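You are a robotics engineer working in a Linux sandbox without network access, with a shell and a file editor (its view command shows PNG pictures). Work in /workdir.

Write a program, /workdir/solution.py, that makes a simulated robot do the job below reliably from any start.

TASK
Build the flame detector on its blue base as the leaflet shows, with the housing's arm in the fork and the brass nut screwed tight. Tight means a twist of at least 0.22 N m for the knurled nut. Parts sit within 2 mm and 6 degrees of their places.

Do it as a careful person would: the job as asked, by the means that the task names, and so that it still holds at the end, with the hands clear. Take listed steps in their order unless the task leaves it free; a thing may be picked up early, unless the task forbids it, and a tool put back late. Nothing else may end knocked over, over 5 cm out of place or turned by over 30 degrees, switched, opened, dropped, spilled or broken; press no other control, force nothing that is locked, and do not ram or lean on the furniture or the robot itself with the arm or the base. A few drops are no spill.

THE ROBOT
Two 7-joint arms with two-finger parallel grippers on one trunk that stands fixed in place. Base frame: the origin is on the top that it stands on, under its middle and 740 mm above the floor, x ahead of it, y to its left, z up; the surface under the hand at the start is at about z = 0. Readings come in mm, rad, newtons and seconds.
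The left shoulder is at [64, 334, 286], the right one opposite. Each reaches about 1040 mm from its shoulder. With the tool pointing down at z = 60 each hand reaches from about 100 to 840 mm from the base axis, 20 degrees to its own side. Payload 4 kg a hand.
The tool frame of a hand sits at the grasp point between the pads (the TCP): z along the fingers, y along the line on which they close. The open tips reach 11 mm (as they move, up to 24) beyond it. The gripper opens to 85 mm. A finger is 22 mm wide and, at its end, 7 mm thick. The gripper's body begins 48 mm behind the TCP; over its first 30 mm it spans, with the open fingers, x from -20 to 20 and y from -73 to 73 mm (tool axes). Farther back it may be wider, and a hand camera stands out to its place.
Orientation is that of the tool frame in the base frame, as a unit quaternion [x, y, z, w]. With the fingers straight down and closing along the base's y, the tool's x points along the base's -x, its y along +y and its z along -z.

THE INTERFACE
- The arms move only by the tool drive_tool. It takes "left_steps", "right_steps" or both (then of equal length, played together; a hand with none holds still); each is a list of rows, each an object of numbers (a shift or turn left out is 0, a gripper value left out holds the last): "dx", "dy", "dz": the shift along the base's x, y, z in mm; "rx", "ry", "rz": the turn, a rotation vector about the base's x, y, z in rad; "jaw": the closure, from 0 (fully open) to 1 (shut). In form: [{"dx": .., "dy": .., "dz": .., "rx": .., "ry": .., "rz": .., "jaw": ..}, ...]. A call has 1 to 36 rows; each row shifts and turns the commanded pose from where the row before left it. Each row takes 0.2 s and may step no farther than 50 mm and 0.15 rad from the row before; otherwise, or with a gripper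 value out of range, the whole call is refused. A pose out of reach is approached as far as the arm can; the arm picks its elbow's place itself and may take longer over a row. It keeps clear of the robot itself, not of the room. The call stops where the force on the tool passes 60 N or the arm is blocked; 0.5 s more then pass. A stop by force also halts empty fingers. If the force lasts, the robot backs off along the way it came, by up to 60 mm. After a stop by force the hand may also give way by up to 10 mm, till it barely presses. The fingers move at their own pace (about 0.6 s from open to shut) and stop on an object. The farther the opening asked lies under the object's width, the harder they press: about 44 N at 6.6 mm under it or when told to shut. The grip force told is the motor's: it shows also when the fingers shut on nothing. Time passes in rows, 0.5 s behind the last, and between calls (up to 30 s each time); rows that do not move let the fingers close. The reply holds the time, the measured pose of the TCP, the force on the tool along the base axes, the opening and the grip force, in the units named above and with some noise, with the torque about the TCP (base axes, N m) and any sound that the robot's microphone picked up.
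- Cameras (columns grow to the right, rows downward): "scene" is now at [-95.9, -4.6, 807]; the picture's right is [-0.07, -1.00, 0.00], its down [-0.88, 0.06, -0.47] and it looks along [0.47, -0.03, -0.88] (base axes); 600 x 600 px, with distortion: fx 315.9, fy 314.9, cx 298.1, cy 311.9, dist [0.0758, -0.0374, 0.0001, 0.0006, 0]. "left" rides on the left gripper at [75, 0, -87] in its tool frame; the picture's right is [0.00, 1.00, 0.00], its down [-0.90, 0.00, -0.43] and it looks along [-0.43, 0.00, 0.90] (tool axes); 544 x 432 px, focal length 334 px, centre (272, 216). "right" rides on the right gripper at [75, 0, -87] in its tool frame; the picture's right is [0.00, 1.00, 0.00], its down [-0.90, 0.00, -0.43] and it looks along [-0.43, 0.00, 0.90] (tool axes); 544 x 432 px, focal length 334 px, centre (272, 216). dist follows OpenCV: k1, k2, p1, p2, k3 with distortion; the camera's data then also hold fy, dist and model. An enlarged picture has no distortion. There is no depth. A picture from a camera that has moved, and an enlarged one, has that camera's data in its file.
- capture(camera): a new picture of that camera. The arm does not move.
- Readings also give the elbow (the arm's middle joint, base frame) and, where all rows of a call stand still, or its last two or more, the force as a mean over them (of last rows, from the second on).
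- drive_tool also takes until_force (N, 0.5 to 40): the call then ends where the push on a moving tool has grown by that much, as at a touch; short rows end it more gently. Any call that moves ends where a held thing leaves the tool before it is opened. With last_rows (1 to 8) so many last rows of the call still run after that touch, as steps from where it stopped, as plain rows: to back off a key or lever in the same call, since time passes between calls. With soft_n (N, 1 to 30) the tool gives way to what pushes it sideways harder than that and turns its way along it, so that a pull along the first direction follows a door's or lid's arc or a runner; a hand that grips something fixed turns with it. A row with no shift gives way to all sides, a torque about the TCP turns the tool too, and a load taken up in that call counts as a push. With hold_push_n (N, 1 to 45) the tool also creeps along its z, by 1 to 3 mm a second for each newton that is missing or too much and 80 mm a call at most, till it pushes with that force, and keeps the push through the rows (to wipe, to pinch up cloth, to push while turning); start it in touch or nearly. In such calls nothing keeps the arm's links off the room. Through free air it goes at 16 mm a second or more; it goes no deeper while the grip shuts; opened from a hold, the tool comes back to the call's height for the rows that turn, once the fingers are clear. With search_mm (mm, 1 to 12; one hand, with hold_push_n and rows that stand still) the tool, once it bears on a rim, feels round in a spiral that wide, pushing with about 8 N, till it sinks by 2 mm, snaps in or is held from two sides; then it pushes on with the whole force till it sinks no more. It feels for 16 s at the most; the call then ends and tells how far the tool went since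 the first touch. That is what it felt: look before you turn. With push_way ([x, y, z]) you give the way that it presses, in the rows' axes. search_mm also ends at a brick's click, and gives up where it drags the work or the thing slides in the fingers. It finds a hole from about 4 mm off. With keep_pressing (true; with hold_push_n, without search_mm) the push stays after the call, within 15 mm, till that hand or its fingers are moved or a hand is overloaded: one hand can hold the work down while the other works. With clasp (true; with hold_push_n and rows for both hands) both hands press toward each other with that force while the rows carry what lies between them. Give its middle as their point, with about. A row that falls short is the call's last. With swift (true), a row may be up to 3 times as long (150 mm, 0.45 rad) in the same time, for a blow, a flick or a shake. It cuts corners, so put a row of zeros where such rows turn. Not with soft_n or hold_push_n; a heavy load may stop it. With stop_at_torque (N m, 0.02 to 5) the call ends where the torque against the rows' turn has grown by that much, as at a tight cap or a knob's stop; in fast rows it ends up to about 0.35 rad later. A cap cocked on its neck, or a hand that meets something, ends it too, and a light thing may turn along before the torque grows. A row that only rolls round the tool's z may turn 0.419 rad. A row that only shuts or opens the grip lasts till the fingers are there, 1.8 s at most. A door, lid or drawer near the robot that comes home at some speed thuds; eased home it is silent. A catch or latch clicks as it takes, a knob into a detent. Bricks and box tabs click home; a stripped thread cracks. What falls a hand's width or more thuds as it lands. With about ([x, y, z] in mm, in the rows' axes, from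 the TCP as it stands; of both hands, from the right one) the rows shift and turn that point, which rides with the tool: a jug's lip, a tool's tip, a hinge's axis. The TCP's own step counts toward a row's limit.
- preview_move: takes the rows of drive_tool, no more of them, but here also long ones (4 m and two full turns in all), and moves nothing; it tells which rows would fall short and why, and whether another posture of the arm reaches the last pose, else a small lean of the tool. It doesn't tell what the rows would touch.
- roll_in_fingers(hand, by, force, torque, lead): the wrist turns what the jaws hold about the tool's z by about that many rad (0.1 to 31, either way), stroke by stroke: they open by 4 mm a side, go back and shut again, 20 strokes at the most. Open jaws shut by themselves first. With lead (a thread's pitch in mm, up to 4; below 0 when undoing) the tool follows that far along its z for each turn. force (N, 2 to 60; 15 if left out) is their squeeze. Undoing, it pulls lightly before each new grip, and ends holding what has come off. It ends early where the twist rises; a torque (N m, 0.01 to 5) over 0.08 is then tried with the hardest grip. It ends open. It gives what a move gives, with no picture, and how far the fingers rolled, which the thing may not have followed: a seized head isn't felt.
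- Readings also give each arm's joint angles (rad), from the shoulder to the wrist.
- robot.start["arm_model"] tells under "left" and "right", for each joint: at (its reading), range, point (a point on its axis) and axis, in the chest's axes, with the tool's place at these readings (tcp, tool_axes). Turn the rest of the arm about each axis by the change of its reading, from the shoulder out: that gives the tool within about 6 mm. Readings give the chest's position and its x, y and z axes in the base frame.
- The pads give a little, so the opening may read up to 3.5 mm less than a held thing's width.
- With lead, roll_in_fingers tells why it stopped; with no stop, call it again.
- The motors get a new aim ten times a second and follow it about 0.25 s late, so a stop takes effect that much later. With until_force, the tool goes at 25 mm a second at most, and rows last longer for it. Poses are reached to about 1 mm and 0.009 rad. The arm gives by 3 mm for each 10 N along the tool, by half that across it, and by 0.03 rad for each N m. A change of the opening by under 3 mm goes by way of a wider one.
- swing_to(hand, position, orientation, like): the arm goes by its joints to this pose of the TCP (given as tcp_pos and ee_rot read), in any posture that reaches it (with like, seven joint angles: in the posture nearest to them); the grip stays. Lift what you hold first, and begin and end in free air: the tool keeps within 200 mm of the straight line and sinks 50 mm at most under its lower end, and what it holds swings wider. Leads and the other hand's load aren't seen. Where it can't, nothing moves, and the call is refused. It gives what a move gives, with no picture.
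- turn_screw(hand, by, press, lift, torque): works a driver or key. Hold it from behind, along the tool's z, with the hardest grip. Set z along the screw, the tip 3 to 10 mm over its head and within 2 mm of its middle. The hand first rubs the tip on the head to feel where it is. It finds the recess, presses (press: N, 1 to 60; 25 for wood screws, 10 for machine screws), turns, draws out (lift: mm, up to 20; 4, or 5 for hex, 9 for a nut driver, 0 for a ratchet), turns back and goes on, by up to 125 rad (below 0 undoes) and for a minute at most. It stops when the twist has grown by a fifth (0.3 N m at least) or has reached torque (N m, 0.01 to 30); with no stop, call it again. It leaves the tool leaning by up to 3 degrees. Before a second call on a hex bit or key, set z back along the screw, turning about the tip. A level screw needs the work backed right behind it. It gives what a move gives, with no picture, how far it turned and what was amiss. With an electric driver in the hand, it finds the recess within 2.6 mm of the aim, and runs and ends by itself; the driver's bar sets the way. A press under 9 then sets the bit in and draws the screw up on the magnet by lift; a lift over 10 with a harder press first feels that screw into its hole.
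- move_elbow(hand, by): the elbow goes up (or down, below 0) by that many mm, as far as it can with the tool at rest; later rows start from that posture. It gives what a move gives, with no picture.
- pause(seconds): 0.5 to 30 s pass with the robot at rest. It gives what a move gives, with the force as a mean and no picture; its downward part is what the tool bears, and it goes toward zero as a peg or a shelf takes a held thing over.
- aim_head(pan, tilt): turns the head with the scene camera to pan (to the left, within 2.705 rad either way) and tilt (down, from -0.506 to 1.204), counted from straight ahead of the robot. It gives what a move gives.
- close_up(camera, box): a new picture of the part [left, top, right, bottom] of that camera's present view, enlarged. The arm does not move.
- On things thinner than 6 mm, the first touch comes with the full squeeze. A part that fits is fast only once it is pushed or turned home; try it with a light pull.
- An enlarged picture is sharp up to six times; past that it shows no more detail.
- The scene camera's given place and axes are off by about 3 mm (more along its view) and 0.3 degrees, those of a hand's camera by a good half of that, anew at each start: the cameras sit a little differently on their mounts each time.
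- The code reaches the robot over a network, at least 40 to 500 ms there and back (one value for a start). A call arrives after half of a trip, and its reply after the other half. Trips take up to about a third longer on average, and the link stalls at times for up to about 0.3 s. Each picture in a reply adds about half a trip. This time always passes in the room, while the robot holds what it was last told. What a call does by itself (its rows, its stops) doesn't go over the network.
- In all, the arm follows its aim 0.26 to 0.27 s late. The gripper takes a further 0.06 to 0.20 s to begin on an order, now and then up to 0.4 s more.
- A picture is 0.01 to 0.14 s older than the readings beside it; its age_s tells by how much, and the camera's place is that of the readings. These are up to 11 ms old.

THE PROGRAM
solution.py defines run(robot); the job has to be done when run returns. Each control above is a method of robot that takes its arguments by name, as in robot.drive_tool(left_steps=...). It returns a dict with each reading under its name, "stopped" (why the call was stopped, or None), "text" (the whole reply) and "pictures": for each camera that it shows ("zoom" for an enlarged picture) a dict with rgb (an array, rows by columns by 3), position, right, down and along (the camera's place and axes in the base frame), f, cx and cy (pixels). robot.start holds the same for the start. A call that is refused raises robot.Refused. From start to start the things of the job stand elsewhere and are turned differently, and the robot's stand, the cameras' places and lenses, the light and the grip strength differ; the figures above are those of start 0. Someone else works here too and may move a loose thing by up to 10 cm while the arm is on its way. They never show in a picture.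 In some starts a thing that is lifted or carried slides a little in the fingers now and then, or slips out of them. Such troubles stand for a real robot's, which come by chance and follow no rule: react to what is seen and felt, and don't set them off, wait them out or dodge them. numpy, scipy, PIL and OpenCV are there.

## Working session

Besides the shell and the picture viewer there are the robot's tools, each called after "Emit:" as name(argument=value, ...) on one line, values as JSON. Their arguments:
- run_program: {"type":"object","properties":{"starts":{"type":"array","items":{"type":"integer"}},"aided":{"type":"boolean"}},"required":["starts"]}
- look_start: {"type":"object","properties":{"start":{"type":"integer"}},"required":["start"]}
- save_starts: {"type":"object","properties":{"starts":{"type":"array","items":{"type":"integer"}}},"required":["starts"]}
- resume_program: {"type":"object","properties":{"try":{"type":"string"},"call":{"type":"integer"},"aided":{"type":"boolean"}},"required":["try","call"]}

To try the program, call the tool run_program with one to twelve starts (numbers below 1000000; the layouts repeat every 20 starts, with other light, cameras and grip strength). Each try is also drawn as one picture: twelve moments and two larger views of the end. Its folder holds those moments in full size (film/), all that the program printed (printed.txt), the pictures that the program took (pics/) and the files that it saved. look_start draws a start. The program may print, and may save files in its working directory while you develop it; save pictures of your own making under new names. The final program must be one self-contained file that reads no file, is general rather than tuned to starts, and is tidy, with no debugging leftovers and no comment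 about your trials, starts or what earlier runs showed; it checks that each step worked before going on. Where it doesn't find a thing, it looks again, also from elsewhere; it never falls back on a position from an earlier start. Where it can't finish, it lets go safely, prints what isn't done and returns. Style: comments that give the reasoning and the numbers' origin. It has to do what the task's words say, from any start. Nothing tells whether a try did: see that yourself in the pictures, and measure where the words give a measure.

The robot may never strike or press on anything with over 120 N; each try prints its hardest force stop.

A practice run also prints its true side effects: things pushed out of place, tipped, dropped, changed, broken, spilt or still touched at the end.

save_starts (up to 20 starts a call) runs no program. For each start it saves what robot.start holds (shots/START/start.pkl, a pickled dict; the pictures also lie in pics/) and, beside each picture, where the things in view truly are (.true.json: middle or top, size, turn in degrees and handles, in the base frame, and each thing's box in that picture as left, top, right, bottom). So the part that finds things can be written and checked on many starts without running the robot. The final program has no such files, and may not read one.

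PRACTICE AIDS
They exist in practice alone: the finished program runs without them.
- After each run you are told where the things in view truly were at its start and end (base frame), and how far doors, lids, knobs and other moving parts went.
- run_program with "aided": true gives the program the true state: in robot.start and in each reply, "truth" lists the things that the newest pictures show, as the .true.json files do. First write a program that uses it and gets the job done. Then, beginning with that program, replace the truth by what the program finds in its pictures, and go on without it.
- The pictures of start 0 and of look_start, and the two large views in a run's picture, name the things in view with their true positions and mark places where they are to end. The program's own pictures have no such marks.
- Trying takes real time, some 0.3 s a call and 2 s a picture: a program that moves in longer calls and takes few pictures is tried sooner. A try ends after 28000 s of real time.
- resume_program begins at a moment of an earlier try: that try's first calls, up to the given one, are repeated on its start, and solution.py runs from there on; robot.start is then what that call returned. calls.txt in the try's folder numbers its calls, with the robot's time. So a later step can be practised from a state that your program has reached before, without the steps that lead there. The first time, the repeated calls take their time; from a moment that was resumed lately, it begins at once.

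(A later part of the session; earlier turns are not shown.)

Emit:
run_program(starts=[20,21,22,23,24,25,26,27,48,29], aided=true)

```text
start 20: the program ran to its end; ended at 75 s after 57 calls; force stops 0; side effects: none; picture: runs/009_start20/film.png
truly, at the start (base frame, mm): detector base middle [244.0, 19.0, 33.0], turned -64.0 degrees; flame jet middle [430.0, -246.0, 18.0], turned 5.0 degrees; collector housing middle [278.0, 204.0, 33.0], turned -90.0 degrees; insulator ring middle [271.0, -351.0, 4.0], turned -82.0 degrees; collector tube middle [372.0, -9.0, 18.0], turned -6.0 degrees; insulator ring middle [421.0, -158.0, 4.0], turned -43.0 degrees; castle chimney middle [495.0, 269.0, 15.0], turned -117.0 degrees; knurled nut middle [350.0, 165.0, 16.0], turned -90.0 degrees; flame detector leaflet middle [558.0, -65.0, 133.0], turned -90.0 degrees; detector metal parts board middle [310.0, 200.0, 4.0], turned -90.0 degrees; detector small parts board middle [295.0, -178.0, 11.0], turned -82.0 degrees; green wipes box middle [580.0, 385.0, 40.0], turned -82.0 degrees
truly, at the end (base frame, mm): detector base middle [244.0, 19.0, 33.0], turned -64.0 degrees; flame jet middle [430.0, -246.0, 18.0], turned 5.0 degrees; collector housing middle [278.0, 204.0, 33.0], turned -90.0 degrees; insulator ring middle [271.0, -351.0, 4.0], turned -82.0 degrees; collector tube middle [372.0, -9.0, 18.0], turned -6.0 degrees; insulator ring middle [421.0, -158.0, 4.0], turned -43.0 degrees; castle chimney middle [495.0, 269.0, 15.0], turned -117.0 degrees; knurled nut middle [350.0, 165.0, 16.0], turned -90.0 degrees; green wipes box middle [580.0, 385.0, 40.0], turned -82.0 degrees; purple glove carton middle [580.0, -385.0, 35.0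], turned -96.0 degrees

start 21: the program ran to its end; ended at 93 s after 61 calls; force stops 0; side effects: none; picture: runs/009_start21/film.png
truly, at the start (base frame, mm): detector base middle [199.0, 57.0, 33.0], turned 80.0 degrees; flame jet middle [89.0, 164.0, 18.0], turned -159.0 degrees; collector housing middle [178.0, 255.0, 33.0], turned -90.0 degrees; insulator ring middle [258.0, -152.0, 12.0], turned -134.0 degrees; collector tube middle [93.0, -199.0, 9.0], turned -56.0 degrees; insulator ring middle [298.0, -12.0, 4.0], turned -80.0 degrees; castle chimney middle [321.0, 361.0, 15.0], turned 60.0 degrees; knurled nut middle [317.0, 250.0, 8.0], turned 3.0 degrees; flame detector leaflet middle [475.0, 60.0, 133.0], turned -92.0 degrees; green wipes box middle [480.0, 435.0, 40.0], turned -82.0 degrees; detector small parts board middle [210.0, -150.0, 11.0], turned -90.0 degrees; detector metal parts board middle [210.0, 250.0, 4.0], turned -90.0 degrees; purple glove carton middle [480.0, -335.0, 35.0], turned -96.0 degrees
truly, at the end (base frame, mm): detector base middle [199.0, 57.0, 33.0], turned 80.0 degrees; flame jet middle [89.0, 164.0, 18.0], turned -159.0 degrees; collector housing middle [178.0, 255.0, 33.0], turned -90.0 degrees; insulator ring middle [258.0, -152.0, 12.0], turned -134.0 degrees; collector tube middle [93.0, -199.0, 9.0], turned -56.0 degrees; insulator ring middle [298.0, -12.0, 4.0], turned -80.0 degrees; castle chimney middle [321.0, 361.0, 15.0], turned 60.0 degrees; knurled nut middle [317.0, 250.0, 8.0], turned 3.0 degrees; green wipes box middle [480.0, 435.0, 40.0], turned -82.0 degrees; purple glove carton middle [480.0, -335.0, 35.0], turned -96.0 degrees; detector metal parts board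 middle [210.0, 250.0, 4.0], turned -90.0 degrees

start 22: the program ran to its end; ended at 74 s after 58 calls; force stops 0; side effects: none; picture: runs/009_start22/film.png
truly, at the start (base frame, mm): detector base middle [268.0, 24.0, 33.0], turned 90.0 degrees; collector housing middle [228.0, 255.0, 33.0], turned -90.0 degrees; insulator ring middle [387.0, 79.0, 4.0], turned 174.0 degrees; collector tube middle [203.0, -289.0, 18.0], turned 42.0 degrees; insulator ring middle [349.0, -88.0, 10.0], turned -178.0 degrees; castle chimney middle [290.0, 164.0, 19.0], turned -116.0 degrees; knurled nut middle [143.0, 98.0, 8.0], turned -54.0 degrees; flame detector leaflet middle [522.0, 101.0, 133.0], turned -90.0 degrees; detector metal parts board middle [260.0, 250.0, 4.0], turned -90.0 degrees; green wipes box middle [530.0, 435.0, 40.0], turned -82.0 degrees; purple glove carton middle [530.0, -335.0, 35.0], turned -96.0 degrees; detector small parts board middle [260.0, -150.0, 11.0], turned -90.0 degrees
truly, at the end (base frame, mm): detector base middle [268.0, 24.0, 33.0], turned 90.0 degrees; collector housing middle [228.0, 255.0, 33.0], turned -90.0 degrees; insulator ring middle [387.0, 79.0, 4.0], turned 174.0 degrees; collector tube middle [203.0, -289.0, 18.0], turned 42.0 degrees; insulator ring middle [349.0, -88.0, 10.0], turned -178.0 degrees; castle chimney middle [290.0, 164.0, 19.0], turned -116.0 degrees; knurled nut middle [143.0, 98.0, 8.0], turned -54.0 degrees; detector metal parts board middle [260.0, 250.0, 4.0], turned -90.0 degrees; flame detector leaflet middle [522.0, 101.0, 133.0], turned -90.0 degrees; green wipes box middle [530.0, 435.0, 40.0], turned -82.0 degrees; centrifuge stop key middle [401.0, 854.0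, 166.0], slid to -0.0 (shut 0.0, open 2.0); detector small parts board middle [260.0, -150.0, 11.0], turned -90.0 degrees
truly, parts that move: centrifuge stop key slides from 0 (shut) to 2 (open) mm: -0 at the start, -0 to -0 on the way, -0 at the end

start 23: the program ran to its end; ended at 82 s after 57 calls; force stops 0; side effects: none; picture: runs/009_start23/film.png
truly, at the start (base frame, mm): detector base middle [337.0, -68.0, 33.0], turned -100.0 degrees; flame jet middle [409.0, -286.0, 18.0], turned 30.0 degrees; collector housing middle [411.0, 266.0, 25.0], turned 7.0 degrees; insulator ring middle [233.0, -190.0, 12.0], turned -70.0 degrees; collector tube middle [359.0, -243.0, 26.0], turned -13.0 degrees; insulator ring middle [333.0, -339.0, 4.0], turned -153.0 degrees; castle chimney middle [433.0, 138.0, 15.0], turned -72.0 degrees; knurled nut middle [393.0, 69.0, 12.0], turned 150.0 degrees; flame detector leaflet middle [577.0, -33.0, 133.0], turned -93.0 degrees; detector metal parts board middle [310.0, 150.0, 4.0], turned -90.0 degrees; green wipes box middle [580.0, 335.0, 40.0], turned -82.0 degrees; detector small parts board middle [310.0, -250.0, 11.0], turned -90.0 degrees; purple glove carton middle [580.0, -435.0, 35.0], turned -96.0 degrees
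truly, at the end (base frame, mm): detector base middle [337.0, -68.0, 33.0], turned -100.0 degrees; flame jet middle [409.0, -286.0, 18.0], turned 30.0 degrees; collector housing middle [474.0, 239.0, 25.0], turned 6.0 degrees; insulator ring middle [233.0, -190.0, 12.0], turned -70.0 degrees; collector tube middle [359.0, -243.0, 26.0], turned -13.0 degrees; insulator ring middle [333.0, -339.0, 4.0], turned -153.0 degrees; castle chimney middle [433.0, 138.0, 15.0], turned -72.0 degrees; knurled nut middle [393.0, 69.0, 12.0], turned 150.0 degrees; centrifuge stop key middle [452.0, 754.0, 166.0], slid to -0.0 (shut 0.0, open 2.0); centrifuge start key middle [452.0, 794.0, 166.0], slid to -0.0 (shut 0.0, open 2.0); detector small parts board middle [310.0, -250.0, 11.0], turned -90.0 degrees; purple glove carton middle [580.0, -435.0, 35.0], turned -96.0 degrees; green wipes box middle [580.0, 335.0, 40.0], turned -82.0 degrees
truly, parts that move: centrifuge stop key slides from 0 (shut) to 2 (open) mm: -0 at the start, -0 to -0 on the way, -0 at the end; centrifuge start key slides from 0 (shut) to 2 (open) mm: -0 at the start, -0 to -0 on the way, -0 at the end
BAD None 
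right_joint angles: [0.339, 0.424, -0.581, 1.925, 0.297, 0.88, 0.89]
right_elbow: [222.9, -281.4, 674.6]
right joints allow a turn about the tool's z of: [5.585, -3.142]
chest position: [-0.0, 0.1, 285.8]
chest axes: [[1.0, 0.0, 0.0], [0.0, 1.0, 0.0], [0.0, 0.0, 1.0]]
head pan, tilt: [0.002, 1.152]
BAD None 
right_joint angles: [0.278, -0.134, 0.735, 1.789, 0.089, 1.452, 0.445]
right_elbow: [13.7, -352.2, 705.8]
right joints allow a turn about the tool's z of: [3.491, -3.84]
chest position: [-0.0, 0.1, 285.8]
chest axes: [[1.0, 0.0, 0.0], [0.0, 1.0, 0.0], [0.0, 0.0, 1.0]]
head pan, tilt: [0.002, 1.152]

start 24: the program ran to its end; ended at 73 s after 69 calls; force stops 0; side effects: none; picture: runs/009_start24/film.png
truly, at the start (base frame, mm): detector base middle [282.0, -96.0, 33.0], turned -106.0 degrees; flame jet middle [372.0, 30.0, 26.0], turned -22.0 degrees; collector housing middle [278.0, 105.0, 33.0], turned -90.0 degrees; insulator ring middle [330.0, -281.0, 12.0], turned -41.0 degrees; collector tube middle [412.0, -128.0, 18.0], turned -172.0 degrees; insulator ring middle [258.0, -369.0, 9.0], turned -177.0 degrees; castle chimney middle [410.0, -23.0, 15.0], turned 161.0 degrees; knurled nut middle [462.0, 147.0, 8.0], turned -150.0 degrees; flame detector leaflet middle [555.0, -124.0, 133.0], turned -92.0 degrees; detector small parts board middle [309.0, -291.0, 11.0], turned -92.0 degrees; detector metal parts board middle [310.0, 100.0, 4.0], turned -90.0 degrees; purple glove carton middle [580.0, -485.0, 35.0], turned -96.0 degrees; green wipes box middle [580.0, 285.0, 40.0], turned -82.0 degrees
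truly, at the end (base frame, mm): detector base middle [282.0, -96.0, 33.0], turned -106.0 degrees; flame jet middle [372.0, 30.0, 26.0], turned -22.0 degrees; collector housing middle [278.0, 105.0, 33.0], turned -90.0 degrees; insulator ring middle [330.0, -281.0, 12.0], turned -41.0 degrees; collector tube middle [412.0, -128.0, 18.0], turned -172.0 degrees; insulator ring middle [258.0, -369.0, 9.0], turned -177.0 degrees; castle chimney middle [410.0, -23.0, 15.0], turned 161.0 degrees; knurled nut middle [462.0, 147.0, 8.0], turned -150.0 degrees; centrifuge stop key middle [451.0, 704.0, 166.0], slid to -0.0 (shut 0.0, open 2.0); centrifuge start key middle [451.0, 744.0, 166.0], slid to -0.0 (shut 0.0, open 2.0); detector small parts board middle [309.0, -291.0, 11.0], turned -92.0 degrees; purple glove carton middle [580.0, -485.0, 35.0], turned -96.0 degrees; centrifuge lid middle [598.0, 800.0, 328.0], turned to -0.0 degrees (shut 0.0, open 98.0)
truly, parts that move: centrifuge stop key slides from 0 (shut) to 2 (open) mm: -0 at the start, -0 to -0 on the way, -0 at the end; centrifuge start key slides from 0 (shut) to 2 (open) mm: -0 at the start, -0 to -0 on the way, -0 at the end; centrifuge lid turns from 0 (shut) to 98 (open) degrees: -0 at the start, -0 to -0 on the way, -0 at the end
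BAD None .1
right_joint angles: [-0.579, -0.07, -0.014, 1.758, -0.002, 1.454, 0.565]
right_elbow: [31.3, -316.9, 705.4]
left joints allow a turn about the tool's z of: [3.84, -5.411]
chest position: [-0.1, 0.0, 285.9]
chest axes: [[1.0, 0.0, 0.0], [0.0, 1.0, 0.0], [0.0, 0.0, 1.0]]
head pan, tilt: [0.0, 1.15]
BAD None 0
right_joint angles: [-0.579, -0.07, -0.014, 1.758, -0.002, 1.454, 0.565]
right_elbow: [31.3, -316.9, 705.4]
left joints allow a turn about the tool's z of: [3.665, -4.538]
chest position: [-0.1, 0.0, 285.9]
chest axes: [[1.0, 0.0, 0.0], [0.0, 1.0, 0.0], [0.0, 0.0, 1.0]]
head pan, tilt: [0.0, 1.15]
BAD None 1
right_joint angles: [-0.579, -0.07, -0.014, 1.758, -0.002, 1.454, 0.565]
right_elbow: [34.4, -319.3, 708.2]
left joints allow a turn about the tool's z of: [2.269, -3.665]
chest position: [-0.1, 0.0, 285.9]
chest axes: [[1.0, 0.0, 0.0], [0.0, 1.0, 0.0], [0.0, 0.0, 1.0]]
head pan, tilt: [0.0, 1.15]
BAD None 1
right_joint angles: [-0.579, -0.07, -0.014, 1.758, -0.002, 1.454, 0.565]
right_elbow: [29.6, -318.8, 708.3]
left joints allow a turn about the tool's z of: [2.443, -3.491]
chest position: [-0.1, 0.0, 285.9]
chest axes: [[1.0, 0.0, 0.0], [0.0, 1.0, 0.0], [0.0, 0.0, 1.0]]
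head pan, tilt: [0.0, 1.15]

start 25: the program ran to its end; ended at 69 s after 57 calls; force stops 0; side effects: none; picture: runs/009_start25/film.png
truly, at the start (base frame, mm): detector base middle [364.0, 2.0, 33.0], turned -104.0 degrees; flame jet middle [277.0, -271.0, 26.0], turned 37.0 degrees; collector housing middle [278.0, 205.0, 33.0], turned -90.0 degrees; insulator ring middle [335.0, -211.0, 12.0], turned 98.0 degrees; collector tube middle [410.0, -202.0, 18.0], turned -99.0 degrees; insulator ring middle [238.0, 82.0, 4.0], turned -138.0 degrees; castle chimney middle [449.0, 255.0, 15.0], turned -179.0 degrees; knurled nut middle [162.0, 46.0, 8.0], turned 144.0 degrees; green wipes box middle [580.0, 385.0, 40.0], turned -82.0 degrees; flame detector leaflet middle [574.0, -12.0, 133.0], turned -87.0 degrees; detector small parts board middle [297.0, -218.0, 11.0], turned -83.0 degrees; detector metal parts board middle [310.0, 200.0, 4.0], turned -90.0 degrees; purple glove carton middle [580.0, -385.0, 35.0], turned -96.0 degrees
truly, at the end (base frame, mm): detector base middle [364.0, 2.0, 33.0], turned -104.0 degrees; flame jet middle [277.0, -271.0, 26.0], turned 37.0 degrees; collector housing middle [278.0, 205.0, 33.0], turned -90.0 degrees; insulator ring middle [335.0, -211.0, 12.0], turned 98.0 degrees; collector tube middle [410.0, -202.0, 18.0], turned -99.0 degrees; insulator ring middle [238.0, 82.0, 4.0], turned -138.0 degrees; castle chimney middle [449.0, 255.0, 15.0], turned -179.0 degrees; knurled nut middle [162.0, 46.0, 8.0], turned 144.0 degrees; centrifuge stop key middle [451.0, 804.0, 166.0], slid to -0.0 (shut 0.0, open 2.0); green wipes box middle [580.0, 385.0, 40.0], turned -82.0 degrees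; purple glove carton middle [580.0, -385.0, 35.0], turned -96.0 degrees; detector small parts board middle [297.0, -218.0, 11.0], turned -83.0 degrees
truly, parts that move: centrifuge stop key slides from 0 (shut) to 2 (open) mm: -0 at the start, -0 to -0 on the way, -0 at the end
BAD None 1
right_joint angles: [-0.581, -0.07, -0.017, 1.756, 0.0, 1.454, 0.565]
right_elbow: [32.2, -320.7, 704.6]
left joints allow a turn about the tool's z of: [2.618, -3.491]
chest position: [-0.1, -0.0, 285.6]
chest axes: [[1.0, 0.0, 0.0], [0.0, 1.0, 0.0], [0.0, 0.0, 1.0]]
head pan, tilt: [0.002, 1.15]
BAD None ght_joint angles: [0.309, 0.379, -0.112, 2.283, 0.091, 0.483, -0.887]
right_elbow: [209.9, -287.6, 676.0]
right joints allow a turn about the tool's z of: [3.665, -5.236]
chest position: [-0.1, -0.0, 285.6]
chest axes: [[1.0, 0.0, 0.0], [0.0, 1.0, 0.0], [0.0, 0.0, 1.0]]
head pan, tilt: [0.002, 1.15]
BAD None ght_joint angles: [-0.85, -0.068, -0.272, 1.754, -0.021, 1.456, 0.581]
right_elbow: [33.6, -313.8, 704.7]
right joints allow a turn about the tool's z of: [3.665, -2.443]
chest position: [-0.1, -0.0, 285.6]
chest axes: [[1.0, 0.0, 0.0], [0.0, 1.0, 0.0], [0.0, 0.0, 1.0]]
head pan, tilt: [0.002, 1.15]

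start 26: the program ran to its end; ended at 89 s after 57 calls; force stops 0; side effects: none; picture: runs/009_start26/film.png
truly, at the start (base frame, mm): detector base middle [277.0, -23.0, 33.0], turned -112.0 degrees; flame jet middle [265.0, -161.0, 18.0], turned -16.0 degrees; collector housing middle [228.0, 155.0, 33.0], turned -90.0 degrees; insulator ring middle [113.0, -54.0, 4.0], turned 145.0 degrees; collector tube middle [278.0, -193.0, 26.0], turned -180.0 degrees; insulator ring middle [351.0, -140.0, 4.0], turned 2.0 degrees; castle chimney middle [353.0, 133.0, 20.0], turned -45.0 degrees; knurled nut middle [425.0, 204.0, 8.0], turned -129.0 degrees; flame detector leaflet middle [522.0, -125.0, 133.0], turned -87.0 degrees; green wipes box middle [530.0, 335.0, 40.0], turned -82.0 degrees; purple glove carton middle [530.0, -435.0, 35.0], turned -96.0 degrees; detector metal parts board middle [260.0, 150.0, 4.0], turned -90.0 degrees; detector small parts board middle [260.0, -250.0, 11.0], turned -90.0 degrees
truly, at the end (base frame, mm): detector base middle [277.0, -23.0, 33.0], turned -112.0 degrees; flame jet middle [265.0, -161.0, 18.0], turned -16.0 degrees; collector housing middle [228.0, 155.0, 33.0], turned -90.0 degrees; insulator ring middle [113.0, -54.0, 4.0], turned 145.0 degrees; collector tube middle [252.0, -252.0, 17.0], turned 179.0 degrees; insulator ring middle [351.0, -140.0, 4.0], turned 2.0 degrees; castle chimney middle [353.0, 133.0, 20.0], turned -45.0 degrees; knurled nut middle [425.0, 204.0, 8.0], turned -129.0 degrees; centrifuge stop key middle [401.0, 754.0, 166.0], slid to -0.0 (shut 0.0, open 2.0); centrifuge start key middle [401.0, 794.0, 166.0], slid to -0.0 (shut 0.0, open 2.0); purple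 glove carton middle [530.0, -435.0, 35.0], turned -96.0 degrees; green wipes box middle [530.0, 335.0, 40.0], turned -82.0 degrees; detector small parts board middle [260.0, -250.0, 11.0], turned -90.0 degrees
truly, parts that move: centrifuge stop key slides from 0 (shut) to 2 (open) mm: -0 at the start, -0 to -0 on the way, -0 at the end; centrifuge start key slides from 0 (shut) to 2 (open) mm: -0 at the start, -0 to -0 on the way, -0 at the end

start 27: the program ran to its end; ended at 87 s after 57 calls; force stops 0; side effects: none; picture: runs/009_start27/film.png
truly, at the start (base frame, mm): detector base middle [270.0, 71.0, 33.0], turned 16.0 degrees; flame jet middle [332.0, -203.0, 26.0], turned 73.0 degrees; collector housing middle [228.0, 254.0, 33.0], turned -90.0 degrees; insulator ring middle [260.0, -40.0, 4.0], turned 8.0 degrees; collector tube middle [296.0, -273.0, 9.0], turned -6.0 degrees; insulator ring middle [241.0, -158.0, 12.0], turned 147.0 degrees; castle chimney middle [381.0, 251.0, 15.0], turned 97.0 degrees; knurled nut middle [353.0, 316.0, 12.0], turned -92.0 degrees; flame detector leaflet middle [528.0, 48.0, 133.0], turned -89.0 degrees; green wipes box middle [530.0, 435.0, 40.0], turned -82.0 degrees; detector small parts board middle [248.0, -161.0, 11.0], turned -90.0 degrees; purple glove carton middle [530.0, -335.0, 35.0], turned -96.0 degrees; detector metal parts board middle [260.0, 250.0, 4.0], turned -90.0 degrees
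truly, at the end (base frame, mm): detector base middle [270.0, 71.0, 33.0], turned 16.0 degrees; flame jet middle [332.0, -203.0, 26.0], turned 73.0 degrees; collector housing middle [228.0, 254.0, 33.0], turned -90.0 degrees; insulator ring middle [260.0, -40.0, 4.0], turned 8.0 degrees; collector tube middle [296.0, -273.0, 9.0], turned -6.0 degrees; insulator ring middle [241.0, -158.0, 12.0], turned 147.0 degrees; castle chimney middle [381.0, 251.0, 15.0], turned 97.0 degrees; knurled nut middle [353.0, 316.0, 12.0], turned -92.0 degrees; green wipes box middle [530.0, 435.0, 40.0], turned -82.0 degrees; purple glove carton middle [530.0, -335.0, 35.0], turned -96.0 degrees; detector metal parts board middle [260.0, 250.0, 4.0], turned -90.0 degrees
BAD None .0
right_joint angles: [-0.429, -0.075, 0.117, 1.759, 0.012, 1.456, 0.546]
right_elbow: [30.4, -320.9, 704.5]
left joints allow a turn about the tool's z of: [2.618, -3.491]
chest position: [0.3, 0.1, 285.6]
chest axes: [[1.0, 0.0, 0.0], [0.0, 1.0, 0.0], [0.0, 0.0, 1.0]]
head pan, tilt: [0.0, 1.152]
BAD None 0
right_joint angles: [1.087, 0.974, -0.503, 1.031, 0.428, 1.232, -0.358]
right_elbow: [227.4, -28.6, 524.9]
right joints allow a turn about the tool's z of: [3.316, -3.665]
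chest position: [0.3, 0.1, 285.6]
chest axes: [[1.0, 0.0, 0.0], [0.0, 1.0, 0.0], [0.0, 0.0, 1.0]]
head pan, tilt: [0.0, 1.152]

start 48: the program ran to its end; ended at 92 s after 64 calls; force stops 0; side effects: none; picture: runs/009_start48/film.png
truly, at the start (base frame, mm): detector base middle [178.0, -27.0, 33.0], turned -93.0 degrees; flame jet middle [39.0, 69.0, 18.0], turned -21.0 degrees; collector housing middle [178.0, 205.0, 33.0], turned -90.0 degrees; insulator ring middle [86.0, 33.0, 4.0], turned -7.0 degrees; collector tube middle [188.0, -289.0, 18.0], turned -52.0 degrees; insulator ring middle [424.0, -248.0, 4.0], turned 58.0 degrees; castle chimney middle [313.0, 34.0, 15.0], turned -156.0 degrees; knurled nut middle [343.0, 291.0, 8.0], turned 77.0 degrees; flame detector leaflet middle [459.0, 25.0, 133.0], turned -86.0 degrees; purple glove carton middle [480.0, -385.0, 35.0], turned -96.0 degrees; green wipes box middle [480.0, 385.0, 40.0], turned -82.0 degrees; detector metal parts board middle [210.0, 200.0, 4.0], turned -90.0 degrees; detector small parts board middle [210.0, -200.0, 11.0], turned -90.0 degrees
truly, at the end (base frame, mm): detector base middle [178.0, -27.0, 33.0], turned -93.0 degrees; flame jet middle [39.0, 69.0, 18.0], turned -21.0 degrees; collector housing middle [178.0, 205.0, 33.0], turned -90.0 degrees; insulator ring middle [86.0, 33.0, 4.0], turned -7.0 degrees; collector tube middle [188.0, -289.0, 18.0], turned -52.0 degrees; insulator ring middle [424.0, -248.0, 4.0], turned 58.0 degrees; castle chimney middle [313.0, 34.0, 15.0], turned -156.0 degrees; knurled nut middle [343.0, 291.0, 8.0], turned 77.0 degrees; green wipes box middle [480.0, 385.0, 40.0], turned -82.0 degrees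; purple glove carton middle [480.0, -385.0, 35.0], turned -96.0 degrees
BAD None .0
right_joint angles: [-0.553, -0.07, 0.009, 1.758, 0.002, 1.456, 0.565]
right_elbow: [28.0, -316.3, 704.8]
left joints allow a turn about the tool's z of: [0.0, -3.84]
chest position: [-0.0, 0.1, 285.7]
chest axes: [[1.0, 0.0, 0.0], [0.0, 1.0, 0.0], [0.0, 0.0, 1.0]]
head pan, tilt: [-0.002, 1.148]
BAD None right_joint angles: [-0.553, -0.07, 0.009, 1.758, 0.002, 1.456, 0.565]
right_elbow: [28.0, -316.3, 704.8]
left joints allow a turn about the tool's z of: [2.618, -3.491]
chest position: [-0.0, 0.1, 285.7]
chest axes: [[1.0, 0.0, 0.0], [0.0, 1.0, 0.0], [0.0, 0.0, 1.0]]
head pan, tilt: [-0.002, 1.148]
BAD None ght_joint angles: [0.269, 0.606, -1.318, 2.072, 0.703, 1.021, 1.185]
right_elbow: [289.2, -276.6, 633.9]
right joints allow a turn about the tool's z of: [5.061, -2.618]
chest position: [-0.0, 0.1, 285.7]
chest axes: [[1.0, 0.0, 0.0], [0.0, 1.0, 0.0], [0.0, 0.0, 1.0]]
head pan, tilt: [-0.002, 1.148]

start 29: the program ran to its end; ended at 78 s after 57 calls; force stops 0; side effects: none; picture: runs/009_start29/film.png
truly, at the start (base frame, mm): detector base middle [217.0, -75.0, 33.0], turned 80.0 degrees; flame jet middle [425.0, -384.0, 18.0], turned 116.0 degrees; collector housing middle [469.0, 285.0, 25.0], turned 104.0 degrees; insulator ring middle [302.0, -184.0, 12.0], turned 158.0 degrees; collector tube middle [459.0, -296.0, 18.0], turned -118.0 degrees; insulator ring middle [470.0, -132.0, 4.0], turned -77.0 degrees; castle chimney middle [436.0, 146.0, 23.0], turned 159.0 degrees; knurled nut middle [469.0, -61.0, 8.0], turned -88.0 degrees; green wipes box middle [630.0, 335.0, 40.0], turned -82.0 degrees; detector metal parts board middle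 [360.0, 150.0, 4.0], turned -90.0 degrees; flame detector leaflet middle [619.0, -83.0, 133.0], turned -86.0 degrees; detector small parts board middle [360.0, -250.0, 11.0], turned -90.0 degrees; purple glove carton middle [630.0, -435.0, 35.0], turned -96.0 degrees
truly, at the end (base frame, mm): detector base middle [217.0, -75.0, 33.0], turned 80.0 degrees; flame jet middle [425.0, -384.0, 18.0], turned 116.0 degrees; collector housing middle [469.0, 285.0, 25.0], turned 104.0 degrees; insulator ring middle [302.0, -184.0, 12.0], turned 158.0 degrees; collector tube middle [459.0, -296.0, 18.0], turned -118.0 degrees; insulator ring middle [470.0, -132.0, 4.0], turned -77.0 degrees; castle chimney middle [436.0, 146.0, 23.0], turned 159.0 degrees; knurled nut middle [469.0, -61.0, 8.0], turned -88.0 degrees; centrifuge stop key middle [501.0, 754.0, 166.0], slid to -0.0 (shut 0.0, open 2.0); detector small parts board middle [360.0, -250.0, 11.0], turned -90.0 degrees
truly, parts that move: centrifuge stop key slides from 0 (shut) to 2 (open) mm: -0 at the start, -0 to -0 on the way, -0 at the end
```

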